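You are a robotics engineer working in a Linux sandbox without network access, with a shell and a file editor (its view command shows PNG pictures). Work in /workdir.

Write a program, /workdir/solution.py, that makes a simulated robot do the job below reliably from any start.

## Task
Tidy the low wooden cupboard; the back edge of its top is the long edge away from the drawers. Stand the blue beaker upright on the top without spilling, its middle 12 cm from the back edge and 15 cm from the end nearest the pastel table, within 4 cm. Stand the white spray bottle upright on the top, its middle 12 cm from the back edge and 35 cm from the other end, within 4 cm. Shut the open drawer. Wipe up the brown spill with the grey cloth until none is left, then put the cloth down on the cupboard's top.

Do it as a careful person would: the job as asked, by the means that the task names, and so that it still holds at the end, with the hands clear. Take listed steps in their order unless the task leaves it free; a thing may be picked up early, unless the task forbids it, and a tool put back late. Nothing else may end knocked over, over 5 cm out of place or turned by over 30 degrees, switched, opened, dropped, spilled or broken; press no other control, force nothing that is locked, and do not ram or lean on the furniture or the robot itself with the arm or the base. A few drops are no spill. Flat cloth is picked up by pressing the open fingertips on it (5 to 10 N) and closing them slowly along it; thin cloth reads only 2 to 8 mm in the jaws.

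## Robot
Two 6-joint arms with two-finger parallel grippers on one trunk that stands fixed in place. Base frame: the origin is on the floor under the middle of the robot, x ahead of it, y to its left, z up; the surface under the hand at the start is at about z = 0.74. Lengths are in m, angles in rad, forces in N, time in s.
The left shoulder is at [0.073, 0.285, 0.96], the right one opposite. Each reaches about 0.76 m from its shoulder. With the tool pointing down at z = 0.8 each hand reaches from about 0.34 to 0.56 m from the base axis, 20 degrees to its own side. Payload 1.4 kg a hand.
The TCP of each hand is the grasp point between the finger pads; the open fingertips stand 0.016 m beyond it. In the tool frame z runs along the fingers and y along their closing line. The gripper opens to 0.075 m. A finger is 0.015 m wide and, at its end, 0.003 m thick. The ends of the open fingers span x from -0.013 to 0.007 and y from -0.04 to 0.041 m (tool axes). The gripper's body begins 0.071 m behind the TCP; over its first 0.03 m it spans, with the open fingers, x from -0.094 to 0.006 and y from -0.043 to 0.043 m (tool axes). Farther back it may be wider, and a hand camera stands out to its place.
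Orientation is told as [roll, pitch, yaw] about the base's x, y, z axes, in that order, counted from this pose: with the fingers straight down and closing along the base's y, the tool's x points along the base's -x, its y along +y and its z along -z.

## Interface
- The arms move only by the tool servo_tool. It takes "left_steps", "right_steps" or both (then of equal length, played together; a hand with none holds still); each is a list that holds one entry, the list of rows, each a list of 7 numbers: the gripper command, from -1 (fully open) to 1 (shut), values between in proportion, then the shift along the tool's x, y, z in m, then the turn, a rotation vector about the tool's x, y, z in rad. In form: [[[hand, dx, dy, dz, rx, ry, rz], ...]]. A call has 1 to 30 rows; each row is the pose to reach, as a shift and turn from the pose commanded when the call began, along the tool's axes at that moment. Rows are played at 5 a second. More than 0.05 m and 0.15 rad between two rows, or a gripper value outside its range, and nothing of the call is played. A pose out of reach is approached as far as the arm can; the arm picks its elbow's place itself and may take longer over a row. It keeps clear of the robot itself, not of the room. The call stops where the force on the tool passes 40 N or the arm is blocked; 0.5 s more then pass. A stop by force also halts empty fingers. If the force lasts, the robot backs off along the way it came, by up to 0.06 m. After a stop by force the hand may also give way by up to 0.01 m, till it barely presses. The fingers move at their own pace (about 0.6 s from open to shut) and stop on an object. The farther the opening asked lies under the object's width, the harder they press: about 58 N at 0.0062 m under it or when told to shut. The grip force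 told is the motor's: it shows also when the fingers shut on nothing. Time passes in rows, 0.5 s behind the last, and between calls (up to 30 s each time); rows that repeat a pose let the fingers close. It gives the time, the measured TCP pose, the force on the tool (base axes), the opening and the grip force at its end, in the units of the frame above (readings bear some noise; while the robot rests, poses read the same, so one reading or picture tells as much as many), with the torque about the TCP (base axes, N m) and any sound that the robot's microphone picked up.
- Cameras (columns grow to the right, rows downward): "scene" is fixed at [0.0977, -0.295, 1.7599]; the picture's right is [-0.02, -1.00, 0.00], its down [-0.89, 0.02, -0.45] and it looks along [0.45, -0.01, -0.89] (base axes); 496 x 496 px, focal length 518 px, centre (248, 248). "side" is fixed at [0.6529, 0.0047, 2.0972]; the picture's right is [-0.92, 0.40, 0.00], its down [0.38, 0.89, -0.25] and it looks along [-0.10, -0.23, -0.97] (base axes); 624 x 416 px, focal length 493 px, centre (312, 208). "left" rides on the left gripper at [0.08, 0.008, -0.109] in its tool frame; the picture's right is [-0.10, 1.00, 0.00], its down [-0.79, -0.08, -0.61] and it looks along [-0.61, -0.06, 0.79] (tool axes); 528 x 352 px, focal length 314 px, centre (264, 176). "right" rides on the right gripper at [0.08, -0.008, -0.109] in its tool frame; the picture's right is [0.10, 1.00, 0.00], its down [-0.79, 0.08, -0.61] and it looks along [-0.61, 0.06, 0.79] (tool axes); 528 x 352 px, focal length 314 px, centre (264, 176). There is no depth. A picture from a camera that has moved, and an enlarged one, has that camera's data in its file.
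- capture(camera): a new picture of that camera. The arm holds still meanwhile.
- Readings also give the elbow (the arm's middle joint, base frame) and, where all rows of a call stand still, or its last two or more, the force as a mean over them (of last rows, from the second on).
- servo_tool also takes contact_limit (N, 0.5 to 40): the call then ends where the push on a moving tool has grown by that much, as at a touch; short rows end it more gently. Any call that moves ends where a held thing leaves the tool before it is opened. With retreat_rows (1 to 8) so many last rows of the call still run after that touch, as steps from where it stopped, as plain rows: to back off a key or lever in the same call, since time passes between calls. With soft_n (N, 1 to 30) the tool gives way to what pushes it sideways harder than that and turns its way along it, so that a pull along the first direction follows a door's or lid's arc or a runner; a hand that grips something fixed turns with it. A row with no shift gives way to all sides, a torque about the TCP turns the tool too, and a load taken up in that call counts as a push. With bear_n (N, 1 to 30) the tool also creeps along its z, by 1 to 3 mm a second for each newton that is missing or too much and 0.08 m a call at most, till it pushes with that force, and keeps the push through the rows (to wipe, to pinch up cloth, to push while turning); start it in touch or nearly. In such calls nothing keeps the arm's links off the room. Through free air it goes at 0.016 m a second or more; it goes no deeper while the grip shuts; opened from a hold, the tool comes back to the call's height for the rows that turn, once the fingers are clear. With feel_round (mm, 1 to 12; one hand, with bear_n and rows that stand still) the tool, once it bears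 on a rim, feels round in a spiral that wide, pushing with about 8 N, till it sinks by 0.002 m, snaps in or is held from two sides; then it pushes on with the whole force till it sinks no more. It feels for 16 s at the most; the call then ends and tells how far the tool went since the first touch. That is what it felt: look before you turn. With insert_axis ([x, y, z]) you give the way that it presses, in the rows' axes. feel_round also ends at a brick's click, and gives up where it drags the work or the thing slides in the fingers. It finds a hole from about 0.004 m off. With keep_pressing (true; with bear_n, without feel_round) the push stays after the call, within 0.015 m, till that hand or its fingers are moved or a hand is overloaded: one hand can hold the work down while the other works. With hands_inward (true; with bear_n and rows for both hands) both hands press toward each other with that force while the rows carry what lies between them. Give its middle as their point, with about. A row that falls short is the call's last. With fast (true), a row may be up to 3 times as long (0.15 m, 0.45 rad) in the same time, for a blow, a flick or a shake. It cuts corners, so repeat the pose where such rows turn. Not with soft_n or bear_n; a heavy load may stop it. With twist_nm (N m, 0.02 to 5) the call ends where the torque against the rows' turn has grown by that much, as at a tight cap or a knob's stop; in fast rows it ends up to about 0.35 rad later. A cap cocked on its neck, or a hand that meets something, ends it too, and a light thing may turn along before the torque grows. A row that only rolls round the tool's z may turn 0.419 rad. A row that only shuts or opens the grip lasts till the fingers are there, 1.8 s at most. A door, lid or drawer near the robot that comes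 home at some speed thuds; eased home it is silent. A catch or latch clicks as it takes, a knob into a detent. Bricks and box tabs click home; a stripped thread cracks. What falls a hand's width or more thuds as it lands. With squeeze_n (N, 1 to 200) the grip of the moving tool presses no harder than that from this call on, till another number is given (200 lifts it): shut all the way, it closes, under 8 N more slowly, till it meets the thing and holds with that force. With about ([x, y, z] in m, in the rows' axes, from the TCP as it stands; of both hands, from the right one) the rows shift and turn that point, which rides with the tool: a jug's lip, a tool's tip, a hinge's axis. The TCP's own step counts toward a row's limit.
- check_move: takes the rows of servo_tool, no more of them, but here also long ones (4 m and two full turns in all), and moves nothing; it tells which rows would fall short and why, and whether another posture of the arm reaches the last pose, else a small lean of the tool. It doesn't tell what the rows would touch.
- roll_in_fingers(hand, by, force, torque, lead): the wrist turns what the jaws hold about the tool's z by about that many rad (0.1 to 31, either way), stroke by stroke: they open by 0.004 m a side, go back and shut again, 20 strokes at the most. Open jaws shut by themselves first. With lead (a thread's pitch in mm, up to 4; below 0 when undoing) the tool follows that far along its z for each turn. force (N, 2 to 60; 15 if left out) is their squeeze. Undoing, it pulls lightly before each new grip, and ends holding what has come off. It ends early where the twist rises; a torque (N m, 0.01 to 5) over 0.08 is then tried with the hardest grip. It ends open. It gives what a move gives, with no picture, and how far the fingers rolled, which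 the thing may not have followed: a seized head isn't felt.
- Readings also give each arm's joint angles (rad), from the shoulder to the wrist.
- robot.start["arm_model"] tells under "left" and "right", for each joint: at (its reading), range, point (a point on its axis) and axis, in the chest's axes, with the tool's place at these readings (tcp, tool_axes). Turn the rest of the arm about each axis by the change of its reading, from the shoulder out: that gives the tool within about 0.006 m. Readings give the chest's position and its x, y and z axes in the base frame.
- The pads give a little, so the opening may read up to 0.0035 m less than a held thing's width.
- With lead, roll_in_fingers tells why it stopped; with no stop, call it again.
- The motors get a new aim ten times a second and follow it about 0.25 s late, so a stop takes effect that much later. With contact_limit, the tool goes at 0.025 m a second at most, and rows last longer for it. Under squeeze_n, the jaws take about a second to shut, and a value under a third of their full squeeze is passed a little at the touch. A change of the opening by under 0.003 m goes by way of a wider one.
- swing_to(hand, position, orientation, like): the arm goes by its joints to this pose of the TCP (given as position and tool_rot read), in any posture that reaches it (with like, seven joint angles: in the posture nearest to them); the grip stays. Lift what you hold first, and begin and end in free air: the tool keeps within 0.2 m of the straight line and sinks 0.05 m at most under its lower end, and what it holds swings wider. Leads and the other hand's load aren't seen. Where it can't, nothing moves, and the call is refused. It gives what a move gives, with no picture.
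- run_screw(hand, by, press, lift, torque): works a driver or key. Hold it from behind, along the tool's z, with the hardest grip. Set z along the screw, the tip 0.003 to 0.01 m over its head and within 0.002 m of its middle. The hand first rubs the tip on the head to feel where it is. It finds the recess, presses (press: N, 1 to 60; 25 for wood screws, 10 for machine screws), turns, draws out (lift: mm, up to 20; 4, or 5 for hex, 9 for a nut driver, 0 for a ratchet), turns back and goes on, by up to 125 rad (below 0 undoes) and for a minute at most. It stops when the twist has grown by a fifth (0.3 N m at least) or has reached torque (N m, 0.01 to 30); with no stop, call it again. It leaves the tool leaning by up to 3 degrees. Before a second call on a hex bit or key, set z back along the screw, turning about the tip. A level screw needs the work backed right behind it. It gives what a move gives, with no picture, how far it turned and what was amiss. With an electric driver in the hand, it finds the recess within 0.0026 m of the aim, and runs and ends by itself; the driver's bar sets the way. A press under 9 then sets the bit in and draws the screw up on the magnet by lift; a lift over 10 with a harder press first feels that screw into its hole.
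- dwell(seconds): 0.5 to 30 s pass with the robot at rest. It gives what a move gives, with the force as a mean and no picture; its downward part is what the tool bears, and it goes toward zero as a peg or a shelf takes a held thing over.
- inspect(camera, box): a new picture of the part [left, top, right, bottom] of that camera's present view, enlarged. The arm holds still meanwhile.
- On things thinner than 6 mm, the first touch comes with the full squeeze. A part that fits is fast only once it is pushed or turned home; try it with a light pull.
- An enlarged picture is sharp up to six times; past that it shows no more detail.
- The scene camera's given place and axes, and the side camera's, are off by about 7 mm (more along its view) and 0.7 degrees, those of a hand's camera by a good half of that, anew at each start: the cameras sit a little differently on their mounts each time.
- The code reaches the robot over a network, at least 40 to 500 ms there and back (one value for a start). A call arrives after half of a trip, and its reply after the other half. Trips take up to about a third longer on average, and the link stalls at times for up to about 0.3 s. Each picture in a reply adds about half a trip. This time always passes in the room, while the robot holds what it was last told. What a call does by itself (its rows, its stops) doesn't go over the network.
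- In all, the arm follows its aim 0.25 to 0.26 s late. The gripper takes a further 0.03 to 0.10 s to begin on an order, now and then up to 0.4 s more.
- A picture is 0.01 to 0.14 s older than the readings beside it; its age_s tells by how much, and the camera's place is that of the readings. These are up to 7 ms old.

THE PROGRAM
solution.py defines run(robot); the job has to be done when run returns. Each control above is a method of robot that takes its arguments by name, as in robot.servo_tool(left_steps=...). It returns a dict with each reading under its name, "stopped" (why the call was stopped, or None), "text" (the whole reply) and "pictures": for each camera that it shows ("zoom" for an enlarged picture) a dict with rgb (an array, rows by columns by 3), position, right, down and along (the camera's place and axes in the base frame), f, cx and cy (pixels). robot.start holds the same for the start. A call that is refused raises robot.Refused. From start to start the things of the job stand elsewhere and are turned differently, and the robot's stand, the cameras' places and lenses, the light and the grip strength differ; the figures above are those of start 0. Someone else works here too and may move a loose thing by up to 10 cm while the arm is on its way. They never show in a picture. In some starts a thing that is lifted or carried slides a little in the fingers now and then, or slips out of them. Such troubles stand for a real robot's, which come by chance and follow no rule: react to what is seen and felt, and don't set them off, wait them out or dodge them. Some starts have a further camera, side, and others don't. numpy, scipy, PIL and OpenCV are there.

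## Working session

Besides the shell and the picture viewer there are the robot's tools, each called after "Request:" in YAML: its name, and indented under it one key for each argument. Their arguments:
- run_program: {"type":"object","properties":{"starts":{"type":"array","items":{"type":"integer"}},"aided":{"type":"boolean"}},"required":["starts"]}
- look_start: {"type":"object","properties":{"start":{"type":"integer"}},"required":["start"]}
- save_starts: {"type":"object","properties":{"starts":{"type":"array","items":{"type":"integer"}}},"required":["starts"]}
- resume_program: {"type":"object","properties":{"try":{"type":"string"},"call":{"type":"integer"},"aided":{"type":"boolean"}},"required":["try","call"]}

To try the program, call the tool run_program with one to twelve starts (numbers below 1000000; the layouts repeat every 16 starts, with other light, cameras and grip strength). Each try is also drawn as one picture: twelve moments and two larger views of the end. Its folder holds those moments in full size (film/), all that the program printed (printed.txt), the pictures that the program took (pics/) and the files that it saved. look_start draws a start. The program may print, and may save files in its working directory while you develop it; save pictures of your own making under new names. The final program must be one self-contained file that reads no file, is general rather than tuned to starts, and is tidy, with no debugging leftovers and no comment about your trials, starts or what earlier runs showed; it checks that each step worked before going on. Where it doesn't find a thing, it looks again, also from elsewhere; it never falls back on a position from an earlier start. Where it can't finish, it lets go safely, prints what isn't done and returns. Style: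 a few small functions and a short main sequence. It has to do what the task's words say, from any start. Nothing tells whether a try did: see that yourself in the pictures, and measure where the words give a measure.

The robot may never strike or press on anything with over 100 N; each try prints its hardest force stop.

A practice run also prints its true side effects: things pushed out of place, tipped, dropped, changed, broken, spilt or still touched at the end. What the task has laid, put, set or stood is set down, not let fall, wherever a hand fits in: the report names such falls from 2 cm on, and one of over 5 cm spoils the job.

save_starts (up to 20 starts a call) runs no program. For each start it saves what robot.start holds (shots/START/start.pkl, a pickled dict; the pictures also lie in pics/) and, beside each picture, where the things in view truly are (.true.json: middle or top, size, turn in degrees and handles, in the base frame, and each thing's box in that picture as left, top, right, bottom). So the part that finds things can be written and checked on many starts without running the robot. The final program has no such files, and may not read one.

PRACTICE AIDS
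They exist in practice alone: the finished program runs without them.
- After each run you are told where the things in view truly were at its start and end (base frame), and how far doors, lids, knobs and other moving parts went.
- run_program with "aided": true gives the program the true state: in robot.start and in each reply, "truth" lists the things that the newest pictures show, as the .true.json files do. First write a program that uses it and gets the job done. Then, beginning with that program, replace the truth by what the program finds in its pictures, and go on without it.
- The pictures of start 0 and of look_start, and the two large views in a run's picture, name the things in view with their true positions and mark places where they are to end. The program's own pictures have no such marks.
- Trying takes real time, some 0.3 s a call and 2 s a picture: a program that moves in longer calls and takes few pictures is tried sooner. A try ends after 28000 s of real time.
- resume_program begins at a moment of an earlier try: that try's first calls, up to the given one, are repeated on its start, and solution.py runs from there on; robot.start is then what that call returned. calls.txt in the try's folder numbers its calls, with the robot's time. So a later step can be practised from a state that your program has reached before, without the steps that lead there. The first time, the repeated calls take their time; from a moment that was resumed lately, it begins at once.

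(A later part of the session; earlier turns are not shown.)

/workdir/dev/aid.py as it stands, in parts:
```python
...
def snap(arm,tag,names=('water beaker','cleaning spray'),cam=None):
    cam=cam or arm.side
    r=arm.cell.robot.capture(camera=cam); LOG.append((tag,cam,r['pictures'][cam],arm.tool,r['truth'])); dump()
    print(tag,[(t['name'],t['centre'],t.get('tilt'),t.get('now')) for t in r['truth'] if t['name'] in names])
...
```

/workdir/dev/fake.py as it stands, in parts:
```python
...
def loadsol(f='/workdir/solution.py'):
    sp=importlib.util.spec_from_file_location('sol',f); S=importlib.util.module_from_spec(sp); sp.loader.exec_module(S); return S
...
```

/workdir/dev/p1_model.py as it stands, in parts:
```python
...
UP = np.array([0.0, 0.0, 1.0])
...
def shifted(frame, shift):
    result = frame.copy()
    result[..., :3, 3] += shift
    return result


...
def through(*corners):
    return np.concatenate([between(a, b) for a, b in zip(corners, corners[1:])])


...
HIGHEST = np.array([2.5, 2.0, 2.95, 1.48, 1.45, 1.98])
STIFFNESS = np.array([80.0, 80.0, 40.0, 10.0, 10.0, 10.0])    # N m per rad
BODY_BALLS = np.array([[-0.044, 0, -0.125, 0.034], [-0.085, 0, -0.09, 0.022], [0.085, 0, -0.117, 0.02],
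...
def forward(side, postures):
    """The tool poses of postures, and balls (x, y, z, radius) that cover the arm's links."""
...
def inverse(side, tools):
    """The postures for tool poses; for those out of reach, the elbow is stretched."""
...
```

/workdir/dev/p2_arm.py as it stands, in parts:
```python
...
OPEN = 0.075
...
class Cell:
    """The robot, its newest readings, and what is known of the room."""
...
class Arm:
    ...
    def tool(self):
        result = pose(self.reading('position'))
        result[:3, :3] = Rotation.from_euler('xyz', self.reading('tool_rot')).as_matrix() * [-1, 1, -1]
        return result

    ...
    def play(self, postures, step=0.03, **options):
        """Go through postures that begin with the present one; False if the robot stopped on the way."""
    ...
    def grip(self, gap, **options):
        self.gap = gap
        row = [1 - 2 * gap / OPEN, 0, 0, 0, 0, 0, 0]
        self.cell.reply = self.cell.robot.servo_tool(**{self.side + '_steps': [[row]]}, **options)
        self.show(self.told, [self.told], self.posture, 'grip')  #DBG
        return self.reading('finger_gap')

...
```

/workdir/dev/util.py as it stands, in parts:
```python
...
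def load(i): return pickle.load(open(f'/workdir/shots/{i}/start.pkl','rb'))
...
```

```bash
cd /workdir/dev; cat > k3.py <<'EOF'
import numpy as np,pickle,glob,sys
from fake import loadsol
S=loadsol(); np.set_printoptions(precision=3,suppress=True,linewidth=200)
from scipy.spatial.transform import Rotation
X=[];Y=[];D=[]
for f in sorted(glob.glob('../runs/010*/log.pkl')):
    LOG,M=pickle.load(open(f,'rb'))
    for side,before,rows,goal,qm,force,F,Mo,st in M:
        if st: continue
        J=np.zeros((6,6)); A=S.forward(side,qm)[0][0]
        for k in range(6):
            B=S.forward(side,qm+1e-5*np.eye(6)[k])[0][0]; J[:3,k]=(B[:3,3]-A[:3,3])/1e-5; J[3:,k]=Rotation.from_matrix(B[:3,:3]@A[:3,:3].T).as_rotvec()/1e-5
        tau=J.T@np.r_[F,Mo]; X.append(qm-rows[-1]); Y.append(tau); D.append(rows[-1]-(rows[-2] if len(rows)>1 else before))
X=np.array(X);Y=np.array(Y);D=np.array(D)
for k in range(6):
    a=np.polyfit(X[:,k],Y[:,k],1); print(k,a,np.std(Y[:,k]-np.polyval(a,X[:,k])),np.std(Y[:,k]))
np.save('/tmp/xy.npy',np.stack([X,Y,D]))
for x,y,d in list(zip(X,Y,D))[:40]: print((1000*x).round(),y.round(2),(1000*d).round())
EOF
python k3.py; cut -c1-220 ../runs/010_start0/printed.txt | head -50
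```

```text
0 [-4.184  0.027] 0.39616341707550295 0.3965337150378164
1 [60.221  0.033] 1.0894301899990018 1.7311240346353636
2 [69.769 -0.278] 1.1675301478118 1.5458163863146084
3 [ 6.716 -0.04 ] 1.0487766485798102 1.0645838626184407
4 [11.913  0.002] 0.15024234814976042 0.17507098910555727
5 [ 8.572 -0.002] 0.07395971037510841 0.09693619094431778
[ 6.  6. -9.  7. -4. -2.] [-0.64 -0.65 -1.61 -0.86 -0.45 -0.21] [ 90. -64.  42. -37.   0.  44.]
[ 6.  1. -3.  7. -3. -3.] [-0.72  0.12  0.15  0.06 -0.46 -0.23] [  9. -52.  25. -47.   1.  68.]
[ -3. -12.  11.  -8.   2.  -3.] [-0.47  1.51  3.38  2.59 -0.14 -0.06] [ 28.  94. -57.  14.  -3.   7.]
[  0. -10.  -6.  14.   1.  -1.] [-0.53 -0.33  0.61  0.82 -0.16 -0.05] [ -2.  36.   2. -38.   1.  -1.]
[  0. -10. -11.  11.   0.  -1.] [-0.59  0.09  1.39  1.36 -0.18 -0.07] [ -0.   8.   5. -11.  -1.   1.]
[  0.  -7. -13.   8.   1.  -2.] [ 0.   -0.34  0.18  0.37  0.02  0.01] [-0.  2.  5.  0.  0.  1.]
[  0.  -3. -21.  11.   1.  -3.] [-0.07 -1.44 -1.37 -0.57 -0.01 -0.02] [ -0.   7.  29. -36.  -0.  -0.]
[  0. -12. -10.  10.   1.  -3.] [-0.02 -0.89 -1.74 -1.14 -0.01 -0.04] [  0.  11.  23. -34.   0.   0.]
[ -2. -10.  -3.   3.  -6.  -3.] [-0.41 -0.31  0.06  0.23 -0.11 -0.03] [0. 0. 0. 0. 0. 0.]
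[-2. 29. 32.  7. 11. -0.] [0.3  3.22 2.73 0.95 0.24 0.06] [ -0.  -6. -20.  19.  -0.  -0.]
[-2. 28. 30. 11.  9.  2.] [ 0.12  1.81 -0.06 -1.    0.17  0.04] [ 0. -6. -8. -7. -0.  0.]
[ 0. 34. 25. 18. 11.  2.] [-0.42  3.06  2.6   0.95 -0.   -0.02] [ 0. -6. -8. -7. -0.  0.]
[ 0. 37. 31. 19. 12.  2.] [-0.01  3.14  3.36  1.68  0.13 -0.03] [ 0. -6. -8. -7. -0.  0.]
[ 1. 37.  3. 26. 11.  1.] [ 0.34  1.33 -0.46 -1.11  0.22  0.1 ] [-19.  -9.  14.  -5.  -0.  -0.]
[ 5. 39.  6. 27.  8.  4.] [-0.1   0.68 -2.01 -2.18  0.07  0.07] [-20.  -4.   7.  -2.   0.  -1.]
[ 5. 32. 22.  6. 12.  9.] [ 0.34  0.84 -1.38 -1.67  0.22  0.08] [ -4. -17.  19.  14.  -5.  -4.]
[ 4.  6. 11. 21. 12.  5.] [ 0.13  0.52 -0.04 -0.25  0.19  0.04] [  0.   5.  10. -15.  -0.   0.]
[ 1. -6.  6. -2.  5.  4.] [-0.04  0.23  1.04  0.76 -0.03 -0.07] [1. 9. 2. 8. 2. 1.]
[ 3. -6.  6. -2.  1.  4.] [-0.22  0.81  1.58  0.97 -0.04 -0.07] [0. 0. 0. 0. 0. 0.]
[ 1. 16.  7. -3.  1.  4.] [ 0.04  0.69 -0.48 -0.86  0.04  0.03] [  0.  -5. -27.  32.  -0.   0.]
[ 13.   8. -12.   9.  -2.   9.] [-0.07 -0.85 -1.51 -0.69 -0.01 -0.04] [ -17. -146.   67.   -0.    5.  -10.]
[  1. -17.   8.  -0. -10.   5.] [ 0.32 -1.9  -1.29 -0.72  0.03  0.02] [ 40.  61.  -2. -79.   0.   0.]
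[  2. -21.  19. -11.  -9.   5.] [-0.08 -1.35  0.17 -0.53 -0.05  0.02] [  0.  40. -95.  55.  -0.  -0.]
[  4. -17.  18. -12. -11.   6.] [-0.32 -0.63  0.36 -0.26 -0.13 -0.  ] [ -2.  17. -16.   8.   7.  -4.]
[  1. -19.  17. -12.  -9.   6.] [ 0.08 -1.33  0.18 -0.43  0.01  0.04] [  0.  30. -67.  37.  -0.  -0.]
[  1. -11.   4.  -9.  -7.   6.] [-0.18 -1.47  0.15 -0.41 -0.04 -0.01] [  0.  40. -87.  47.  -0.  -0.]
[  1. -10.  -4.   0.  -1.   3.] [-0.27 -1.65 -0.24 -0.39 -0.04 -0.03] [0. 0. 0. 0. 0. 0.]
[-5. -6. -2. 11. -5.  7.] [-0.42 -0.04 -0.13 -0.03 -0.24 -0.04] [ 47. -61.  25. -41.  -0. -15.]
[ 8. -2.  0.  4.  9.  7.] [ 0.67 -0.58 -1.51 -0.88  0.49  0.17] [-89. -63.  43. -36.  -0. -44.]
[ -1. -10.   4.  14.  10.  -5.] [ 0.69 -1.15  0.41  0.27  0.11  0.01] [-27.  71. -18. -59.  -5.   2.]
[  2. -14.   8. -10.   0.  -4.] [ 0.48 -0.07  1.73  0.88 -0.01  0.  ] [  -3.   68. -105.   37.    3.   -1.]
[  3. -12.   4.  -1.   1.  -6.] [-0.19  0.33  1.58  0.82 -0.14 -0.08] [-2. 11. -6.  8. -0.  4.]
[  3. -10. -14.  15.   1.  -6.] [ 0.79 -1.74 -1.1  -0.51  0.18  0.05] [  0.  14.   5. -20.  -0.   0.]
[  3. -10.  -7.  12.  -1.  -8.] [ 0.68 -0.95 -0.67 -0.31  0.17  0.01] [ -1.  -1.  16. -18.  -0.   2.]
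[  5. -24.  -9.  -4.  -1. -10.] [ 0.28 -1.84 -0.91 -0.38  0.03 -0.1 ] [  0.  22.   3. -24.  -0.   0.]
[  4. -33.  -9. -22.  -2. -13.] [ 0.71 -2.3  -1.09 -0.44  0.09 -0.11] [-1. 11. -0. 11.  1.  4.]
[  3. -39.  -8. -44.  -3. -17.] [ 0.74 -2.28 -0.39 -0.12  0.   -0.16] [ 0.  5. -0.  8.  1.  2.]
[  5. -44. -15. -55.  -4. -18.] [ 0.27 -2.77 -0.68 -0.33 -0.16 -0.25] [ 0.  6. -0. 21.  1.  4.]
[ -1. -42. -18. -55. -12. -18.] [ 0.26 -3.39 -1.43 -0.3  -0.17 -0.16] [0. 0. 0. 0. 0. 0.]
[ -1.  20.   6. -19.  -4.  -1.] [-0.3   1.98  0.42  0.06  0.    0.04] [ 0. -9. -5.  5. -0. -0.]
    l 21 t 5.3 [0.2171, 0.4995, 1.1481] err [-1.  1.  1.] F [2.8, -0.8, 4.2] gap 0.0751 q [ 0.91 -0.74  1.99  0.76 -0.   -0.  ] lag [ 6.  6. -9.  7. -4. -2.]   
    r 15 t 9.2 [0.2181, -0.4977, 1.1466] err [ 0.  1. -1.] F [-2.5, -2.2, -0.3] gap 0.0749 q [-0.89 -0.75  2.    0.76 -0.   -0.  ] lag [ 6.  1. -3.  7. -3. -3.]   
plan beaker 0.039998950605491176 right [ 0.4554  0.1183 -0.0035  0.0021]
    r 11 t 15.1 [0.4662, -0.5353, 0.9705] err [-1. -1.  2.] F [-9.4, 4.3, -3.8] gap 0.0749 q [-0.52  0.51  1.24  0.93 -0.04  0.09] lag [ -3. -12.  11.  -8.   2.  -3.]   
beaker far [('water beaker', [0.464, -0.585, 0.805], 0, None), ('cleaning spray', [0.787, -0.207, 0.875], 0, None)]
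    r 3 t 16.5 [0.4842, -0.5466, 0.9291] err [-1.  1.  6.] F [-3.7, 0.9, 1.0] gap 0.0749 q [-0.52  0.61  1.24  0.83 -0.04  0.09] lag [  0. -10.  -6.  14.   1.  -1.]   
    r 1 t 17.4 [0.4864, -0.5479, 0.9265] err [ 1. -1.  3.] F [-5.7, 1.9, 0.2] gap 0.0749 q [-0.52  0.62  1.24  0.82 -0.04  0.09] lag [  0. -10. -11.  11.   0.  -1.]   
    r 1 t 18.3 [0.4865, -0.5478, 0.9235] err [ 1. -1.  0.] F [-1.5, 0.9, 0.9] gap 0.0749 q [-0.52  0.63  1.25  0.81 -0.04  0.09] lag [  0.  -7. -13.   8.   1.  -2.]   
beaker near [('water beaker', [0.464, -0.585, 0.805], 0, None), ('cleaning spray', [0.787, -0.207, 0.875], 0, None)]
    r 3 t 19.8 [0.4872, -0.5487, 0.8938] err [ 2. -1.  0.] F [1.5, -1.1, 2.9] gap 0.0749 q [-0.52  0.65  1.33  0.7  -0.04  0.09] lag [  0.  -3. -21.  11.   1.  -3.]   
beaker mid [('water beaker', [0.464, -0.585, 0.805], 0, None), ('cleaning spray', [0.787, -0.207, 0.875], 0, None)]
    r 3 t 21.4 [0.4855, -0.5473, 0.8639] err [ 0. -0.  0.] F [4.2, -2.6, 1.1] gap 0.0749 q [-0.52  0.66  1.42  0.6  -0.04  0.09] lag [  0. -12. -10.  10.   1.  -3.]   
beaker at [('water beaker', [0.464, -0.585, 0.805], 0, None), ('cleaning spray', [0.787, -0.207, 0.875], 0, None)]
    r 1 t 22.9 [0.4841, -0.5485, 0.862] err [0. 0. 0.] F [-1.3, -0.2, 1.0] gap 0.0047 q [-0.52  0.67  1.43  0.59 -0.05  0.09] lag [ -2. -10.  -3.   3.  -6.  -3.] grip  
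beaker shut [('water beaker', [0.465, -0.573, 0.805], 0, None), ('cleaning spray', [0.787, -0.207, 0.875], 0, None)]
    r 6 t 25.0 [0.481, -0.5442, 0.8783] err [ -4.   3. -20.] F [-2.1, 1.9, -6.6] gap 0.0047 q [-0.52  0.66  1.36  0.7  -0.03  0.09] lag [-2. 29. 32.  7. 11. -0.]   
w 2.0
    r 1 t 25.8 [0.4845, -0.5464, 0.8847] err [ -1.   1. -14.] F [4.6, -2.5, -4.8] gap 0.0047 q [-0.52  0.66  1.35  0.7  -0.04  0.09] lag [-2. 28. 30. 11.  9.  2.]   
w 3.0
    r 1 t 26.7 [0.4878, -0.5466, 0.8885] err [  3.   1. -10.] F [-2.7, 0.5, -6.2] gap 0.0046 q [-0.52  0.66  1.33  0.7  -0.03  0.09] lag [ 0. 34. 25. 18. 11.  2.]   
w 4.0
    r 1 t 27.6 [0.49, -0.5476, 0.8918] err [ 5. -0. -7.] F [-4.8, 2.6, -5.8] gap 0.0046 q [-0.52  0.65  1.33  0.7  -0.03  0.09] lag [ 0. 37. 31. 19. 12.  2.]   
w 5.0
beaker up [('water beaker', [0.471, -0.571, 0.831], 1, None), ('cleaning spray', [0.787, -0.207, 0.875], 0, None)]
    r 6 t 29.7 [0.452, -0.5872, 0.8988] err [10. -4.  0.] F [5.0, -2.8, -3.7] gap 0.0046 q [-0.63  0.59  1.41  0.66 -0.04  0.09] lag [ 1. 37.  3. 26. 11.  1.]   
beaker half [('water beaker', [0.433, -0.606, 0.837], 2, None), ('cleaning spray', [0.787, -0.207, 0.875], 0, None)]
    r 6 t 31.7 [0.408, -0.6238, 0.8977] err [ 9. -4. -1.] F [7.3, -7.1, -2.9] gap 0.0046 q [-0.74  0.55  1.47  0.64 -0.04  0.09] lag [ 5. 39.  6. 27.  8.  4.]   
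    r 1 t 32.6 [0.4017, -0.6204, 0.8982] err [ 3. -1. -0.] F [6.3, -5.0, -3.0] gap 0.0046 q [-0.75  0.53  1.51  0.64 -0.04  0.09] lag [ 5. 32. 22.  6. 12.  9.]   
beaker over [('water beaker', [0.381, -0.633, 0.836], 1, None), ('cleaning spray', [0.787, -0.207, 0.875], 0, None)]
    r 8 t 35.0 [0.4023, -0.622, 0.8761] err [ 4. -2. 13.] F [1.3, -1.0, -1.4] gap 0.0046 q [-0.75  0.54  1.58  0.53 -0.04  0.09] lag [ 4.  6. 11. 21. 12.  5.]   
beaker down [('water beaker', [0.382, -0.636, 0.815], 2, None), ('cleaning spray', [0.787, -0.207, 0.875], 0, None)]
    r 4 t 36.7 [0.3992, -0.6184, 0.8649] err [1. 1. 1.] F [-2.7, 2.3, 0.1] gap 0.0046 q [-0.75  0.56  1.59  0.54 -0.04  0.09] lag [ 1. -6.  6. -2.  5.  4.]   
beaker rest [('water beaker', [0.378, -0.632, 0.806], 1, None), ('cleaning spray', [0.787, -0.207, 0.875], 0, None)]
    r 1 t 38.2 [0.3992, -0.6185, 0.865] err [ 0. -0.  1.] F [-3.4, 2.4, -1.1] gap 0.0751 q [-0.75  0.56  1.59  0.54 -0.04  0.09] lag [ 3. -6.  6. -2.  1.  4.] grip  
beaker open [('water beaker', [0.378, -0.632, 0.805], 0, None), ('cleaning spray', [0.787, -0.207, 0.875], 0, None)]
    r 7 t 40.5 [0.3978, -0.6176, 0.914] err [-1.  2. -9.] F [2.9, -2.6, -2.1] gap 0.0751 q [-0.75  0.53  1.43  0.75 -0.04  0.09] lag [ 1. 16.  7. -3.  1.  4.]   
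beaker away [('water beaker', [0.378, -0.632, 0.805], 0, None), ('cleaning spray', [0.787, -0.207, 0.875], 0, None)]
RESULT beaker [0.008 0.02  0.   ]
    r 11 t 43.8 [0.2207, -0.497, 1.1484] err [3. 2. 1.] F [-0.5, -0.3, 3.8] gap 0.0751 q [-0.89 -0.74  1.99  0.76 -0.    0.01] lag [ 13.   8. -12.   9.  -2.   9.]   
plan bottle 0.06794984478886514 right [1.6284 0.014  0.0041 0.0127 0.168 ]
    r 24 t 51.2 [0.6536, -0.2227, 0.9137] err [-1. -0.  7.] F [0.2, 0.7, 3.5] gap 0.0751 q [ 0.13  0.79  1.96 -1.25 -0.    0.  ] lag [  1. -17.   8.  -0. -10.   5.]   
bottle far [('water beaker', [0.378, -0.632, 0.805], 0, None), ('cleaning spray', [0.787, -0.207, 0.875], 0, None)]
    r 3 t 52.7 [0.7013, -0.2153, 0.9175] err [-3.  0.  8.] F [-6.2, -0.9, 2.4] gap 0.0751 q [ 0.13  0.9   1.7  -1.1  -0.    0.  ] lag [  2. -21.  19. -11.  -9.   5.]   
    r 1 t 53.5 [0.7034, -0.2152, 0.9092] err [-1.  0. -0.] F [-4.5, -1.0, 1.2] gap 0.0751 q [ 0.13  0.92  1.69 -1.1   0.    0.  ] lag [  4. -17.  18. -12. -11.   6.]   
bottle near [('water beaker', [0.378, -0.632, 0.805], 0, None), ('cleaning spray', [0.787, -0.207, 0.875], 0, None)]
    r 4 t 55.2 [0.7437, -0.2106, 0.9132] err [ 0. -0.  1.] F [-7.1, -0.8, 2.4] gap 0.0751 q [ 0.13  1.03  1.43 -0.96  0.    0.  ] lag [  1. -19.  17. -12.  -9.   6.]   
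bottle mid [('water beaker', [0.378, -0.632, 0.805], 0, None), ('cleaning spray', [0.787, -0.207, 0.875], 0, None)]
    r 4 t 57.1 [0.7847, -0.2051, 0.9153] err [ 2. -0.  1.] F [-9.7, -1.5, 2.6] gap 0.0751 q [ 0.13  1.18  1.11 -0.78  0.    0.  ] lag [  1. -11.   4.  -9.  -7.   6.]   
bottle at [('water beaker', [0.378, -0.632, 0.805], 0, None), ('cleaning spray', [0.787, -0.207, 0.875], 0, None)]
    r 1 t 59.0 [0.7852, -0.2034, 0.9158] err [-0.  1. -0.] F [-6.9, -1.3, 2.9] gap 0.0575 q [ 0.13  1.18  1.1  -0.77  0.01  0.  ] lag [  1. -10.  -4.   0.  -1.   3.] grip  
```

```bash
cd /workdir/dev; sed -i 's/STIFFNESS = np.array(\[80.0, 80.0, 40.0/STIFFNESS = np.array([80.0, 80.0, 80.0/' p1_model.py; tail -8 ../runs/010_start0/calls.txt; cat > exp8.py <<'EOF'
def run(robot):
    cell=Cell(robot); arm=cell.arms[1]; arm.gap=0
    W=arm.tool; N=('cleaning spray',)
    def go(T,step):
        ok=arm.play(inverse(arm.side,through(arm.tool,T)),step); snap(arm,'ok %s'%ok,N,'scene')
    up=shifted(W,0.035*UP)
    arm.force=7.5*UP; go(up,0.04)
    go(shifted(up,[-0.1,0,0]),0.01)
    go(shifted(up,[-0.105,0,0]),0.002)
    go(shifted(up,[-0.105,0,0.01]),0.002)
    go(shifted(W,[-0.105,0,0]),0.01)
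    arm.force=0*UP; go(shifted(W,[-0.105,0,0]),0.02)
    print('again, slower')
    arm.force=7.5*UP; go(shifted(up,[-0.105,0,0]),0.015)
    arm.force=0*UP; go(shifted(W,[-0.105,0,0]),0.02)
    print('again, with a pull')
    arm.force=7.5*UP; go(shifted(up,[-0.135,0,0]),0.015)
    arm.force=0*UP; go(shifted(W,[-0.135,0,0]),0.02)
    arm.grip(OPEN); snap(arm,'open',N,'scene')
EOF
cat p1_model.py p2_arm.py aid.py exp8.py > ../solution.py
```

```text
43 55.2 s servo_tool
44 55.4 s capture
45 57.1 s servo_tool
46 57.3 s capture
47 59.0 s servo_tool
48 59.1 s capture
49 61.6 s servo_tool
50 63.5 s servo_tool
```

Request:
resume_program:
  try: "010_start0"
  call: 48
  aided: true

```text
start 0: the program ran to its end; ended at 102 s after 23 calls; force stops 0; side effects: cleaner trigger is still touched; cleaner is still touched; rag was laid on the spill, not wiped over it; picture: runs/011_start0/film.png
truly, at the start (base frame, m): water beaker middle [0.464, -0.585, 0.805], turned 99.0 degrees; low cupboard top top [0.506, -0.364, 0.74], turned -135.0 degrees; cleaning spray middle [0.787, -0.207, 0.875], turned 121.0 degrees; top low cupboard drawer middle [0.371, -0.23, 0.355], slid to 0.1 (shut 0.0, open 0.365); dusting rag middle [0.637, -0.102, 0.743]; sponge middle [0.385, -0.421, 0.756]; left low cupboard door middle [0.496, -0.039, 0.61], turned to 0.0 degrees (shut 0.0, open 108.0); right low cupboard door middle [0.181, -0.355, 0.61], turned to 0.0 degrees (shut 0.0, open 108.0)
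truly, at the end (base frame, m): water beaker middle [0.379, -0.632, 0.805], turned 75.0 degrees; low cupboard top top [0.506, -0.364, 0.74], turned -135.0 degrees; cleaning spray middle [0.643, -0.204, 0.878], turned 122.0 degrees; top low cupboard drawer middle [0.371, -0.23, 0.355], slid to 0.1 (shut 0.0, open 0.365); dusting rag middle [0.623, -0.105, 0.743]; cleaning spray trigger middle [0.665, -0.237, 0.967], turned to -0.0 degrees (shut 0.0, open 20.0); left low cupboard door middle [0.496, -0.039, 0.61], turned to 0.0 degrees (shut 0.0, open 108.0); sponge middle [0.385, -0.421, 0.756]
truly, parts that move: top low cupboard drawer slides from 0 (shut) to 365 (open) mm: 100 at the start, 100 to 100 on the way, 100 at the end; left low cupboard door turns from 0 (shut) to 108 (open) degrees: 0 at the start, 0 to 0 on the way, 0 at the end; right low cupboard door turns from 0 (shut) to 108 (open) degrees: 0 at the start, 0 to 0 on the way, 0 at the end; cleaning spray trigger turns from 0 (shut) to 20 (open) degrees: -0 at the start, -0 to -0 on the way, -0 at the end
he arm was blocked; the commanded pose is now the measured one']
ok False [('cleaning spray', [0.675, -0.208, 0.877], 3, None)]
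    r 12 t 90.6 [0.6788, -0.2054, 0.9173] err [-1. -2.  3.] F [1.2, 1.2, -1.9] gap 0.0564 q [ 0.16  0.84  1.82 -1.16 -0.02 -0.01] lag [ -1.  51.  47. 171.  -2. -12.]  stopped in row 12 (right hand): the arm was blocked; the commanded pose is now the measured one ['stops so far: 5', 'stopped in row 12 (right hand): the arm was blocked; the commanded pose is now the measured one']
ok False [('cleaning spray', [0.682, -0.208, 0.876], 3, None)]
    r 1 t 91.7 [0.6788, -0.2045, 0.9172] err [-1. -1.  3.] F [-2.4, -0.6, 0.0] gap 0.0564 q [ 0.16  0.84  1.82 -1.16 -0.02 -0.01] lag [  1.  -6.   9. -11.  -2. -10.]   ['stops so far: 5']
ok True [('cleaning spray', [0.682, -0.208, 0.876], 3, None)]
again, slower
    r 9 t 94.8 [0.6748, -0.2063, 0.9203] err [ -5.  -3. -29.] F [1.7, -0.2, -1.4] gap 0.0562 q [ 0.16  0.78  1.82 -1.02 -0.03  0.  ] lag [ -1.  79.  55. 217.  -4.  -1.]  stopped in row 9 (right hand): the arm was blocked; the commanded pose is now the measured one ['stops so far: 6', 'stopped in row 9 (right hand): the arm was blocked; the commanded pose is now the measured one']
ok False [('cleaning spray', [0.675, -0.209, 0.879], 3, None)]
    r 2 t 96.1 [0.6786, -0.2044, 0.9197] err [-1. -1.  5.] F [-3.9, -0.7, -0.4] gap 0.0559 q [ 0.16  0.84  1.82 -1.15 -0.02  0.01] lag [ -1. -15.   9.   1.  -2.   6.]   ['stops so far: 6']
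ok True [('cleaning spray', [0.68, -0.208, 0.877], 4, None)]
again, with a pull
    r 9 t 99.3 [0.6468, -0.2028, 0.922] err [ -3.   1. -27.] F [-0.3, 0.1, -1.3] gap 0.0557 q [ 0.17  0.71  1.97 -1.1  -0.03 -0.01] lag [  1.  87.  44. 206.   4. -11.]  stopped in row 9 (right hand): the arm was blocked; the commanded pose is now the measured one ['stops so far: 7', 'stopped in row 9 (right hand): the arm was blocked; the commanded pose is now the measured one']
ok False [('cleaning spray', [0.647, -0.206, 0.879], 4, None)]
    r 1 t 100.5 [0.6496, -0.2019, 0.9223] err [-0.  2.  8.] F [-5.6, -1.4, 0.8] gap 0.0553 q [ 0.18  0.77  1.97 -1.24 -0.03  0.  ] lag [  3. -13.   4. -10.   0.  -2.]   ['stops so far: 7']
ok True [('cleaning spray', [0.651, -0.205, 0.879], 5, None)]
    r 1 t 101.8 [0.6535, -0.2016, 0.9395] err [ 0. -1. -0.] F [-2.4, -0.5, -0.3] gap 0.075 q [ 0.18  0.77  1.96 -1.29 -0.03 -0.  ] lag [  3. -13.  -9. -59.   0.  -5.] grip  ['stops so far: 7']
open [('cleaning spray', [0.643, -0.204, 0.878], 2, None)]
```

```bash
cd /workdir/dev; cut -c1-235 ../runs/011_start0/printed.txt
```

```text
    r 4 t 60.4 [0.7837, -0.2031, 0.9176] err [ -1.   0. -32.] F [-6.8, 0.6, -2.0] gap 0.0578 q [ 0.13  1.16  1.1  -0.71  0.01 -0.01] lag [  0. 114.  48. 169.   2. -14.]  stopped in row 4 (right hand): the arm was blocked; the commanded
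ok False [('cleaning spray', [0.784, -0.206, 0.876], 2, None)]
    r 17 t 65.4 [0.6832, -0.2067, 0.9185] err [ -2.  -3. -31.] F [1.3, 0.1, -0.8] gap 0.0572 q [ 0.16  0.8   1.78 -0.97 -0.02  0.  ] lag [ -4.  86.  36. 246.  -4.   0.]  stopped in row 17 (right hand): the arm was blocked; the commande
ok False [('cleaning spray', [0.683, -0.211, 0.878], 3, None)]
    r 30 t 72.8 [0.6794, -0.2096, 0.9173] err [ -0.  -6. -32.] F [0.1, -0.5, 0.1] gap 0.057 q [ 0.15  0.8   1.8  -1.02 -0.03  0.01] lag [ -5.  48.  28.  81. -10.   9.]  stopped in row 30 (right hand): the arm was blocked; the commanded
ok False [('cleaning spray', [0.68, -0.213, 0.877], 3, None)]
    r 30 t 79.7 [0.6796, -0.2091, 0.9219] err [ -0.  -6. -37.] F [5.4, 0.9, -7.3] gap 0.0571 q [ 0.15  0.79  1.8  -1.01 -0.03  0.01] lag [-2. 45. 14. 86. -3.  1.]   ['stops so far: 3']
    r 30 t 86.8 [0.6752, -0.2045, 0.9176] err [ -5.  -1. -42.] F [0.5, -0.1, -0.1] gap 0.0571 q [ 0.16  0.77  1.81 -0.97 -0.03 -0.  ] lag [  3.  80.  41. 211.  -2.  -9.]  stopped in row 30 (right hand): the arm was blocked; the command
ok False [('cleaning spray', [0.675, -0.208, 0.877], 3, None)]
    r 12 t 90.6 [0.6788, -0.2054, 0.9173] err [-1. -2.  3.] F [1.2, 1.2, -1.9] gap 0.0564 q [ 0.16  0.84  1.82 -1.16 -0.02 -0.01] lag [ -1.  51.  47. 171.  -2. -12.]  stopped in row 12 (right hand): the arm was blocked; the commanded p
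ok False [('cleaning spray', [0.682, -0.208, 0.876], 3, None)]
    r 1 t 91.7 [0.6788, -0.2045, 0.9172] err [-1. -1.  3.] F [-2.4, -0.6, 0.0] gap 0.0564 q [ 0.16  0.84  1.82 -1.16 -0.02 -0.01] lag [  1.  -6.   9. -11.  -2. -10.]   ['stops so far: 5']
ok True [('cleaning spray', [0.682, -0.208, 0.876], 3, None)]
again, slower
    r 9 t 94.8 [0.6748, -0.2063, 0.9203] err [ -5.  -3. -29.] F [1.7, -0.2, -1.4] gap 0.0562 q [ 0.16  0.78  1.82 -1.02 -0.03  0.  ] lag [ -1.  79.  55. 217.  -4.  -1.]  stopped in row 9 (right hand): the arm was blocked; the commanded
ok False [('cleaning spray', [0.675, -0.209, 0.879], 3, None)]
    r 2 t 96.1 [0.6786, -0.2044, 0.9197] err [-1. -1.  5.] F [-3.9, -0.7, -0.4] gap 0.0559 q [ 0.16  0.84  1.82 -1.15 -0.02  0.01] lag [ -1. -15.   9.   1.  -2.   6.]   ['stops so far: 6']
ok True [('cleaning spray', [0.68, -0.208, 0.877], 4, None)]
again, with a pull
    r 9 t 99.3 [0.6468, -0.2028, 0.922] err [ -3.   1. -27.] F [-0.3, 0.1, -1.3] gap 0.0557 q [ 0.17  0.71  1.97 -1.1  -0.03 -0.01] lag [  1.  87.  44. 206.   4. -11.]  stopped in row 9 (right hand): the arm was blocked; the commanded 
ok False [('cleaning spray', [0.647, -0.206, 0.879], 4, None)]
    r 1 t 100.5 [0.6496, -0.2019, 0.9223] err [-0.  2.  8.] F [-5.6, -1.4, 0.8] gap 0.0553 q [ 0.18  0.77  1.97 -1.24 -0.03  0.  ] lag [  3. -13.   4. -10.   0.  -2.]   ['stops so far: 7']
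ok True [('cleaning spray', [0.651, -0.205, 0.879], 5, None)]
    r 1 t 101.8 [0.6535, -0.2016, 0.9395] err [ 0. -1. -0.] F [-2.4, -0.5, -0.3] gap 0.075 q [ 0.18  0.77  1.96 -1.29 -0.03 -0.  ] lag [  3. -13.  -9. -59.   0.  -5.] grip  ['stops so far: 7']
open [('cleaning spray', [0.643, -0.204, 0.878], 2, None)]
```

View /workdir/runs/011_start0/film.png

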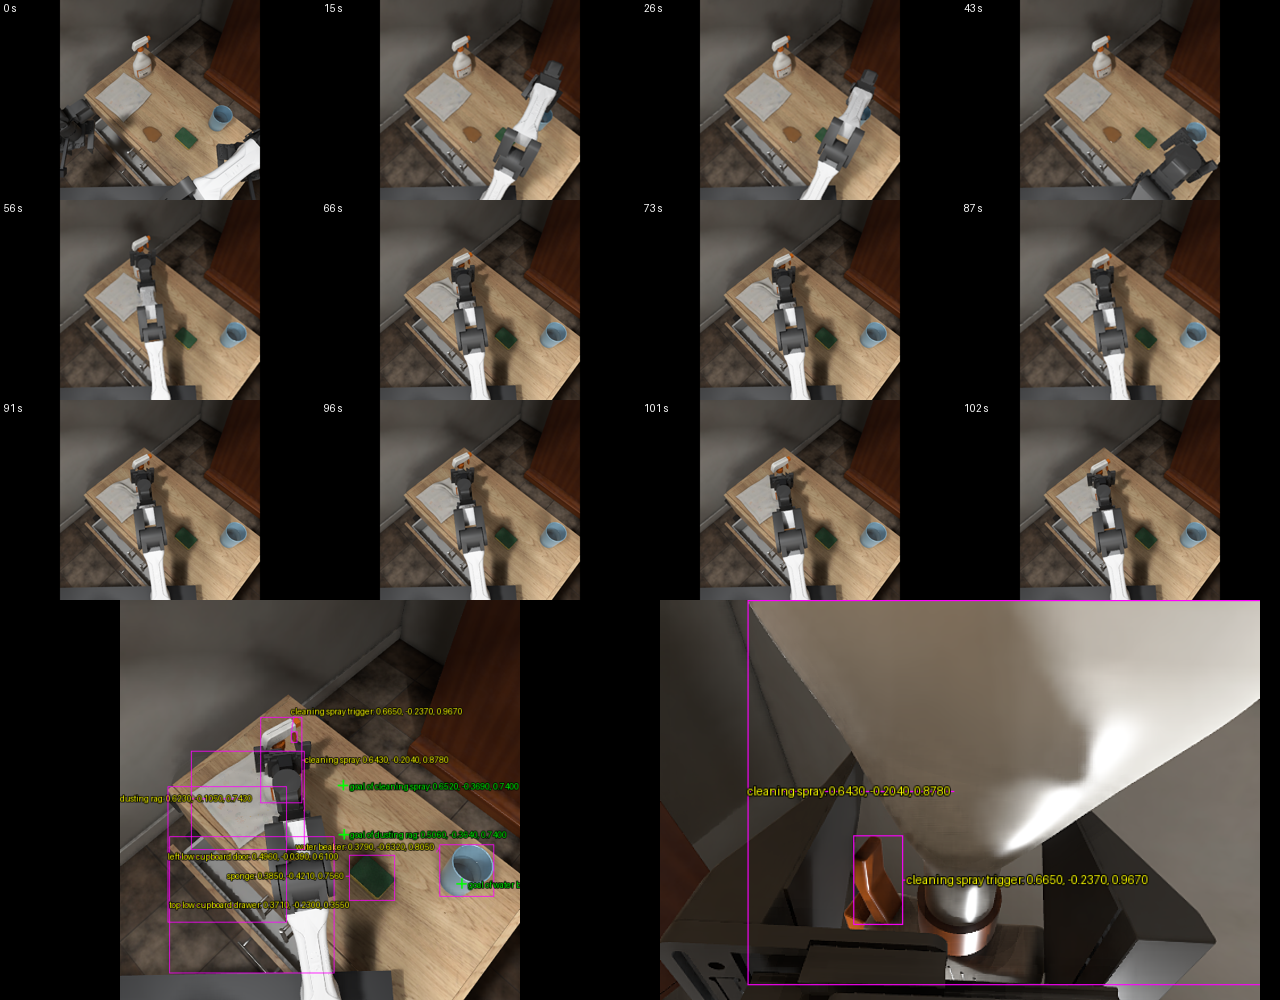

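```bash
cd /workdir/dev; cut -c1-200 ../runs/010_start1/printed.txt | sed -n 12,36p; cat > exp8.py <<'EOF'
def run(robot):
    cell=Cell(robot); arm=cell.arms[1]; arm.gap=0
    W=arm.tool; N=('cleaning spray',)
    import sys
    g=globals(); th=g['thinned']
    def go(T,step,hold=2):
        g['thinned']=lambda *a:(lambda t:np.vstack([t]+[t[-1:]]*hold))(th(*a))
        ok=arm.play(inverse(arm.side,through(arm.tool,T)),step); snap(arm,'ok %s'%ok,N,'scene')
    up=shifted(W,0.035*UP)
    arm.force=7.5*UP; go(up,0.02)
    go(shifted(up,[-0.03,-0.1,0]),0.01)
    go(shifted(up,[-0.035,-0.1,0]),0.01)
    go(shifted(up,[-0.035,-0.1,0.01]),0.01,1)
    go(shifted(up,[-0.1,-0.15,0.0]),0.01,0)
    go(shifted(W,[-0.1,-0.15,0]),0.01)
    arm.force=0*UP; go(shifted(W,[-0.1,-0.15,0]),0.02)
    arm.grip(OPEN); snap(arm,'open',N,'scene')
EOF
cat p1_model.py p2_arm.py aid.py exp8.py > ../solution.py
```

```text
    l 3 t 21.3 [0.6973, 0.5176, 0.8693] err [ 3.  1. 12.] F [-1.5, -0.1, 3.3] gap 0.0749 q [ 0.35  0.98  1.38 -0.52 -0.1   0.03] lag [  5. -24.  -9.  -4.  -1. -10.]   
    l 1 t 22.1 [0.6977, 0.5176, 0.869] err [ 3.  1. 12.] F [-2.2, 0.4, 4.2] gap 0.0749 q [ 0.35  0.98  1.38 -0.52 -0.1   0.03] lag [  4. -33.  -9. -22.  -2. -13.]   
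    l 2 t 23.2 [0.6979, 0.5175, 0.8684] err [ 4.  1. 11.] F [-5.8, -0.7, 4.8] gap 0.0749 q [ 0.35  0.98  1.38 -0.53 -0.1   0.03] lag [  3. -39.  -8. -44.  -3. -17.]   
    l 1 t 24.0 [0.698, 0.5178, 0.8679] err [ 4.  1. 10.] F [-6.0, -1.5, 5.4] gap 0.0749 q [ 0.35  0.98  1.38 -0.52 -0.1   0.03] lag [  5. -44. -15. -55.  -4. -18.]   
beaker at [('water beaker', [0.697, 0.473, 0.805], 0, None), ('cleaning spray', [0.355, 0.828, 0.875], 0, None)]
    l 1 t 29.9 [0.7003, 0.5134, 0.8688] err [ 0. -0.  0.] F [-3.0, -0.3, 7.0] gap 0.022 q [ 0.35  0.99  1.37 -0.52 -0.11  0.03] lag [ -1. -42. -18. -55. -12. -18.] grip  
beaker shut [('water beaker', [0.695, 0.477, 0.805], 0, None), ('cleaning spray', [0.355, 0.828, 0.875], 0, None)]
    l 9 t 32.6 [0.6963, 0.515, 0.8735] err [  2.  -2. -19.] F [4.4, 1.0, -4.1] gap 0.0183 q [ 0.35  0.96  1.36 -0.44 -0.1   0.04] lag [ -1.  20.   6. -19.  -4.  -1.]   
w 2.0
    l 2 t 33.8 [0.6969, 0.5136, 0.874] err [  3.  -3. -18.] F [4.2, 1.9, -2.3] gap 0.0185 q [ 0.34  0.96  1.35 -0.43 -0.1   0.05] lag [-4. 29. 13.  8. -1.  1.]   
w 3.0
    l 2 t 34.8 [0.6966, 0.5148, 0.875] err [  2.  -2. -17.] F [-1.9, -0.5, -3.6] gap 0.0185 q [ 0.35  0.96  1.35 -0.42 -0.1   0.05] lag [-1. 35. 21. 36. -3.  5.]   
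w 4.0
    l 2 t 35.9 [0.6988, 0.5148, 0.8796] err [  4.  -2. -13.] F [3.9, 2.0, -7.0] gap 0.0185 q [ 0.35  0.96  1.34 -0.42 -0.1   0.05] lag [-2. 41. 25. 60. -0.  5.]   
w 5.0
    l 2 t 36.9 [0.701, 0.5167, 0.8846] err [ 7.  0. -8.] F [1.7, 0.4, -5.4] gap 0.0185 q [ 0.35  0.96  1.34 -0.43 -0.1   0.06] lag [-2. 49. 27. 75.  0. 10.]   
w 6.0
beaker up [('water beaker', [0.698, 0.479, 0.813], 0, None), ('cleaning spray', [0.355, 0.828, 0.875], 0, None)]
    l 11 t 40.0 [0.7519, 0.4309, 0.911] err [ 8.  1. 19.] F [-9.9, -2.0, -4.3] gap 0.0185 q [ 0.18  1.02  1.14 -0.35  0.04  0.02] lag [ 1. 12. 37. 56. -3. 18.]   
beaker half [('water beaker', [0.751, 0.397, 0.84], 3, None), ('cleaning spray', [0.355, 0.828, 0.875], 0, None)]
    l 11 t 43.1 [0.7996, 0.343, 0.9132] err [ 6.  1. 21.] F [-14.2, 0.1, -3.3] gap 0.0185 q [ 0.02  1.24  0.7  -0.13  0.17 -0.02] lag [ 1.  6. 51. 51. -2. 14.]   
    l 2 t 44.2 [0.7956, 0.3436, 0.8993] err [2. 1. 7.] F [2.7, 0.6, -3.8] gap 0.0185 q [ 0.02  1.25  0.69 -0.08  0.17 -0.04] lag [ 1.  9. 33. 64.  2. 21.]   
    l 1 t 45.0 [0.7949, 0.3427, 0.8946] err [1. 0. 2.] F [-4.3, -0.3, -1.6] gap 0.0185 q [ 0.02  1.26  0.7  -0.08  0.17 -0.05] lag [ 1. 16. 20. 67.  3. 18.]   
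beaker over [('water beaker', [0.789, 0.307, 0.825], 0, None), ('cleaning spray', [0.355, 0.828, 0.875], 0, None)]
    l 8 t 47.5 [0.7976, 0.3418, 0.8742] err [ 4. -1. 17.] F [-7.6, 0.3, 0.9] gap 0.0185 q [ 0.02  1.29  0.73 -0.18  0.17 -0.05] lag [ 0. -2. 19. 60.  3. 18.]   
```

Request:
resume_program:
  try: "010_start0"
  call: 48
  aided: true

```text
start 0: the program ran to its end; ended at 88 s after 16 calls; force stops 0; side effects: cleaner is still touched; picture: runs/012_start0/film.png
truly, at the start (base frame, m): water beaker middle [0.464, -0.585, 0.805], turned 99.0 degrees; low cupboard top top [0.506, -0.364, 0.74], turned -135.0 degrees; cleaning spray middle [0.787, -0.207, 0.875], turned 121.0 degrees; top low cupboard drawer middle [0.371, -0.23, 0.355], slid to 0.1 (shut 0.0, open 0.365); dusting rag middle [0.637, -0.102, 0.743]; sponge middle [0.385, -0.421, 0.756]; left low cupboard door middle [0.496, -0.039, 0.61], turned to 0.0 degrees (shut 0.0, open 108.0); right low cupboard door middle [0.181, -0.355, 0.61], turned to 0.0 degrees (shut 0.0, open 108.0)
truly, at the end (base frame, m): water beaker middle [0.379, -0.632, 0.805], turned 75.0 degrees; low cupboard top top [0.506, -0.364, 0.74], turned -135.0 degrees; cleaning spray middle [0.683, -0.341, 0.876], turned 118.0 degrees; top low cupboard drawer middle [0.371, -0.23, 0.355], slid to 0.1 (shut 0.0, open 0.365); dusting rag middle [0.637, -0.102, 0.743]; cleaning spray trigger middle [0.703, -0.372, 0.966], turned to -0.0 degrees (shut 0.0, open 20.0); sponge middle [0.385, -0.421, 0.756]
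truly, parts that move: top low cupboard drawer slides from 0 (shut) to 365 (open) mm: 100 at the start, 100 to 100 on the way, 100 at the end; left low cupboard door turns from 0 (shut) to 108 (open) degrees: 0 at the start, 0 to 0 on the way, 0 at the end; right low cupboard door turns from 0 (shut) to 108 (open) degrees: 0 at the start, 0 to 0 on the way, 0 at the end; cleaning spray trigger turns from 0 (shut) to 20 (open) degrees: -0 at the start, -0 to -0 on the way, -0 at the end
manded pose is now the measured one ['stops so far: 2', 'stopped in row 20 (right hand): the arm was blocked; the commanded pose is now the measured one']
ok False [('cleaning spray', [0.753, -0.301, 0.877], 3, None)]
    r 16 t 71.4 [0.7461, -0.303, 0.9169] err [ -4.   0. -32.] F [-4.0, 0.2, -1.0] gap 0.058 q [-0.05  0.99  1.42 -0.83  0.18  0.  ] lag [  2.  93.  55. 205.  -1. -15.]  stopped in row 16 (right hand): the arm was blocked; the commanded pose is now the measured one ['stops so far: 3', 'stopped in row 16 (right hand): the arm was blocked; the commanded pose is now the measured one']
ok False [('cleaning spray', [0.746, -0.302, 0.876], 3, None)]
    r 16 t 76.0 [0.74, -0.3024, 0.918] err [-10.   1. -41.] F [-5.4, 0.8, -2.3] gap 0.058 q [-0.05  0.96  1.46 -0.8   0.19  0.01] lag [ -0.  83.  92. 206.   3.  -5.]  stopped in row 16 (right hand): the arm was blocked; the commanded pose is now the measured one ['stops so far: 4', 'stopped in row 16 (right hand): the arm was blocked; the commanded pose is now the measured one']
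ok False [('cleaning spray', [0.739, -0.301, 0.877], 4, None)]
    r 15 t 80.3 [0.6807, -0.3529, 0.9184] err [ -4.   0. -31.] F [0.5, 1.4, -2.8] gap 0.0571 q [-0.16  0.81  1.8  -1.05  0.28  0.02] lag [  4.  98.  59. 169. -19.   1.]  stopped in row 15 (right hand): the arm was blocked; the commanded pose is now the measured one ['stops so far: 5', 'stopped in row 15 (right hand): the arm was blocked; the commanded pose is now the measured one']
ok False [('cleaning spray', [0.681, -0.351, 0.877], 4, None)]
    r 12 t 84.7 [0.681, -0.3527, 0.9182] err [-4.  1.  4.] F [1.2, 0.2, -2.1] gap 0.0565 q [-0.16  0.84  1.8  -1.14  0.3   0.02] lag [  1.  36.  62. 175.  -3.  -5.]  stopped in row 12 (right hand): the arm was blocked; the commanded pose is now the measured one ['stops so far: 6', 'stopped in row 12 (right hand): the arm was blocked; the commanded pose is now the measured one']
ok False [('cleaning spray', [0.683, -0.351, 0.877], 3, None)]
    r 3 t 86.1 [0.6837, -0.3524, 0.9181] err [-1.  1.  4.] F [-6.1, 1.4, -0.1] gap 0.0566 q [-0.16  0.86  1.79 -1.15  0.3   0.02] lag [  1.  -7.  10. -13.  -0.   1.]   ['stops so far: 6']
ok True [('cleaning spray', [0.686, -0.351, 0.877], 3, None)]
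    r 1 t 87.4 [0.6868, -0.3528, 0.9356] err [0. 0. 0.] F [-4.8, 0.9, -0.6] gap 0.0748 q [-0.16  0.86  1.78 -1.21  0.3   0.02] lag [  1.  -7.   1. -73.  -2.  -1.] grip  ['stops so far: 6']
open [('cleaning spray', [0.683, -0.341, 0.876], 2, None)]
```

```bash
cd /workdir/dev; cut -c1-235 ../runs/012_start0/printed.txt
```

```text
    r 10 t 61.4 [0.7843, -0.2054, 0.9168] err [ -1.  -2. -33.] F [1.8, 0.4, -1.6] gap 0.0581 q [ 0.13  1.16  1.1  -0.7   0.01 -0.01] lag [ -4. 117.  44. 173.   3. -11.]  stopped in row 10 (right hand): the arm was blocked; the commande
ok False [('cleaning spray', [0.785, -0.207, 0.876], 1, None)]
    r 20 t 66.8 [0.7527, -0.302, 0.9169] err [ -2.   1. -32.] F [-6.7, 0.1, -1.1] gap 0.0581 q [-0.04  1.    1.38 -0.78  0.18  0.  ] lag [  5.  94.  42. 231.  -5. -15.]  stopped in row 20 (right hand): the arm was blocked; the commande
ok False [('cleaning spray', [0.753, -0.301, 0.877], 3, None)]
    r 16 t 71.4 [0.7461, -0.303, 0.9169] err [ -4.   0. -32.] F [-4.0, 0.2, -1.0] gap 0.058 q [-0.05  0.99  1.42 -0.83  0.18  0.  ] lag [  2.  93.  55. 205.  -1. -15.]  stopped in row 16 (right hand): the arm was blocked; the commanded
ok False [('cleaning spray', [0.746, -0.302, 0.876], 3, None)]
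    r 16 t 76.0 [0.74, -0.3024, 0.918] err [-10.   1. -41.] F [-5.4, 0.8, -2.3] gap 0.058 q [-0.05  0.96  1.46 -0.8   0.19  0.01] lag [ -0.  83.  92. 206.   3.  -5.]  stopped in row 16 (right hand): the arm was blocked; the commanded p
ok False [('cleaning spray', [0.739, -0.301, 0.877], 4, None)]
    r 15 t 80.3 [0.6807, -0.3529, 0.9184] err [ -4.   0. -31.] F [0.5, 1.4, -2.8] gap 0.0571 q [-0.16  0.81  1.8  -1.05  0.28  0.02] lag [  4.  98.  59. 169. -19.   1.]  stopped in row 15 (right hand): the arm was blocked; the commande
ok False [('cleaning spray', [0.681, -0.351, 0.877], 4, None)]
    r 12 t 84.7 [0.681, -0.3527, 0.9182] err [-4.  1.  4.] F [1.2, 0.2, -2.1] gap 0.0565 q [-0.16  0.84  1.8  -1.14  0.3   0.02] lag [  1.  36.  62. 175.  -3.  -5.]  stopped in row 12 (right hand): the arm was blocked; the commanded po
ok False [('cleaning spray', [0.683, -0.351, 0.877], 3, None)]
    r 3 t 86.1 [0.6837, -0.3524, 0.9181] err [-1.  1.  4.] F [-6.1, 1.4, -0.1] gap 0.0566 q [-0.16  0.86  1.79 -1.15  0.3   0.02] lag [  1.  -7.  10. -13.  -0.   1.]   ['stops so far: 6']
ok True [('cleaning spray', [0.686, -0.351, 0.877], 3, None)]
    r 1 t 87.4 [0.6868, -0.3528, 0.9356] err [0. 0. 0.] F [-4.8, 0.9, -0.6] gap 0.0748 q [-0.16  0.86  1.78 -1.21  0.3   0.02] lag [  1.  -7.   1. -73.  -2.  -1.] grip  ['stops so far: 6']
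open [('cleaning spray', [0.683, -0.341, 0.876], 2, None)]
```

```bash
cd /workdir/dev; cat > exp8.py <<'EOF'
def run(robot):
    cell=Cell(robot); arm=cell.arms[1]; arm.gap=0
    W=arm.tool; N=('cleaning spray',)
    def go(T,step=0.02):
        ok=arm.play(inverse(arm.side,through(arm.tool,T)),step)
        A=forward(arm.side,arm.told)[0][0]
        print('   LAG',(1000*(A[:3,3]-arm.tool[:3,3])).round(),Rotation.from_matrix(A[:3,:3]@arm.tool[:3,:3].T).magnitude().round(3),ok); return ok
    def pitched(T,a):
        T=T.copy(); T[:3,:3]=T[:3,:3]@Rotation.from_rotvec([0,-a,0]).as_matrix(); return T
    print('E2 turn')
    for a in np.arange(0.05,0.45,0.05):
        if not go(pitched(W,a)): break
    go(W)
    print('E1 shift')
    for z in (0.08,0.1,0.11,0.12,0.13,0.14,0.15,0.16):
        if not go(shifted(W,[-0.01,0,z])): break
    snap(arm,'',N,'scene')
    go(W)
    print('E3 small steps with feed-forward')
    for w in np.arange(2,10,0.4):
        arm.force=w*UP
        if not go(shifted(W,[-0.01,0,0.02])): break
    snap(arm,'',N,'scene')
EOF
cat p1_model.py p2_arm.py aid.py exp8.py > ../solution.py
```

```text
(no output)
```

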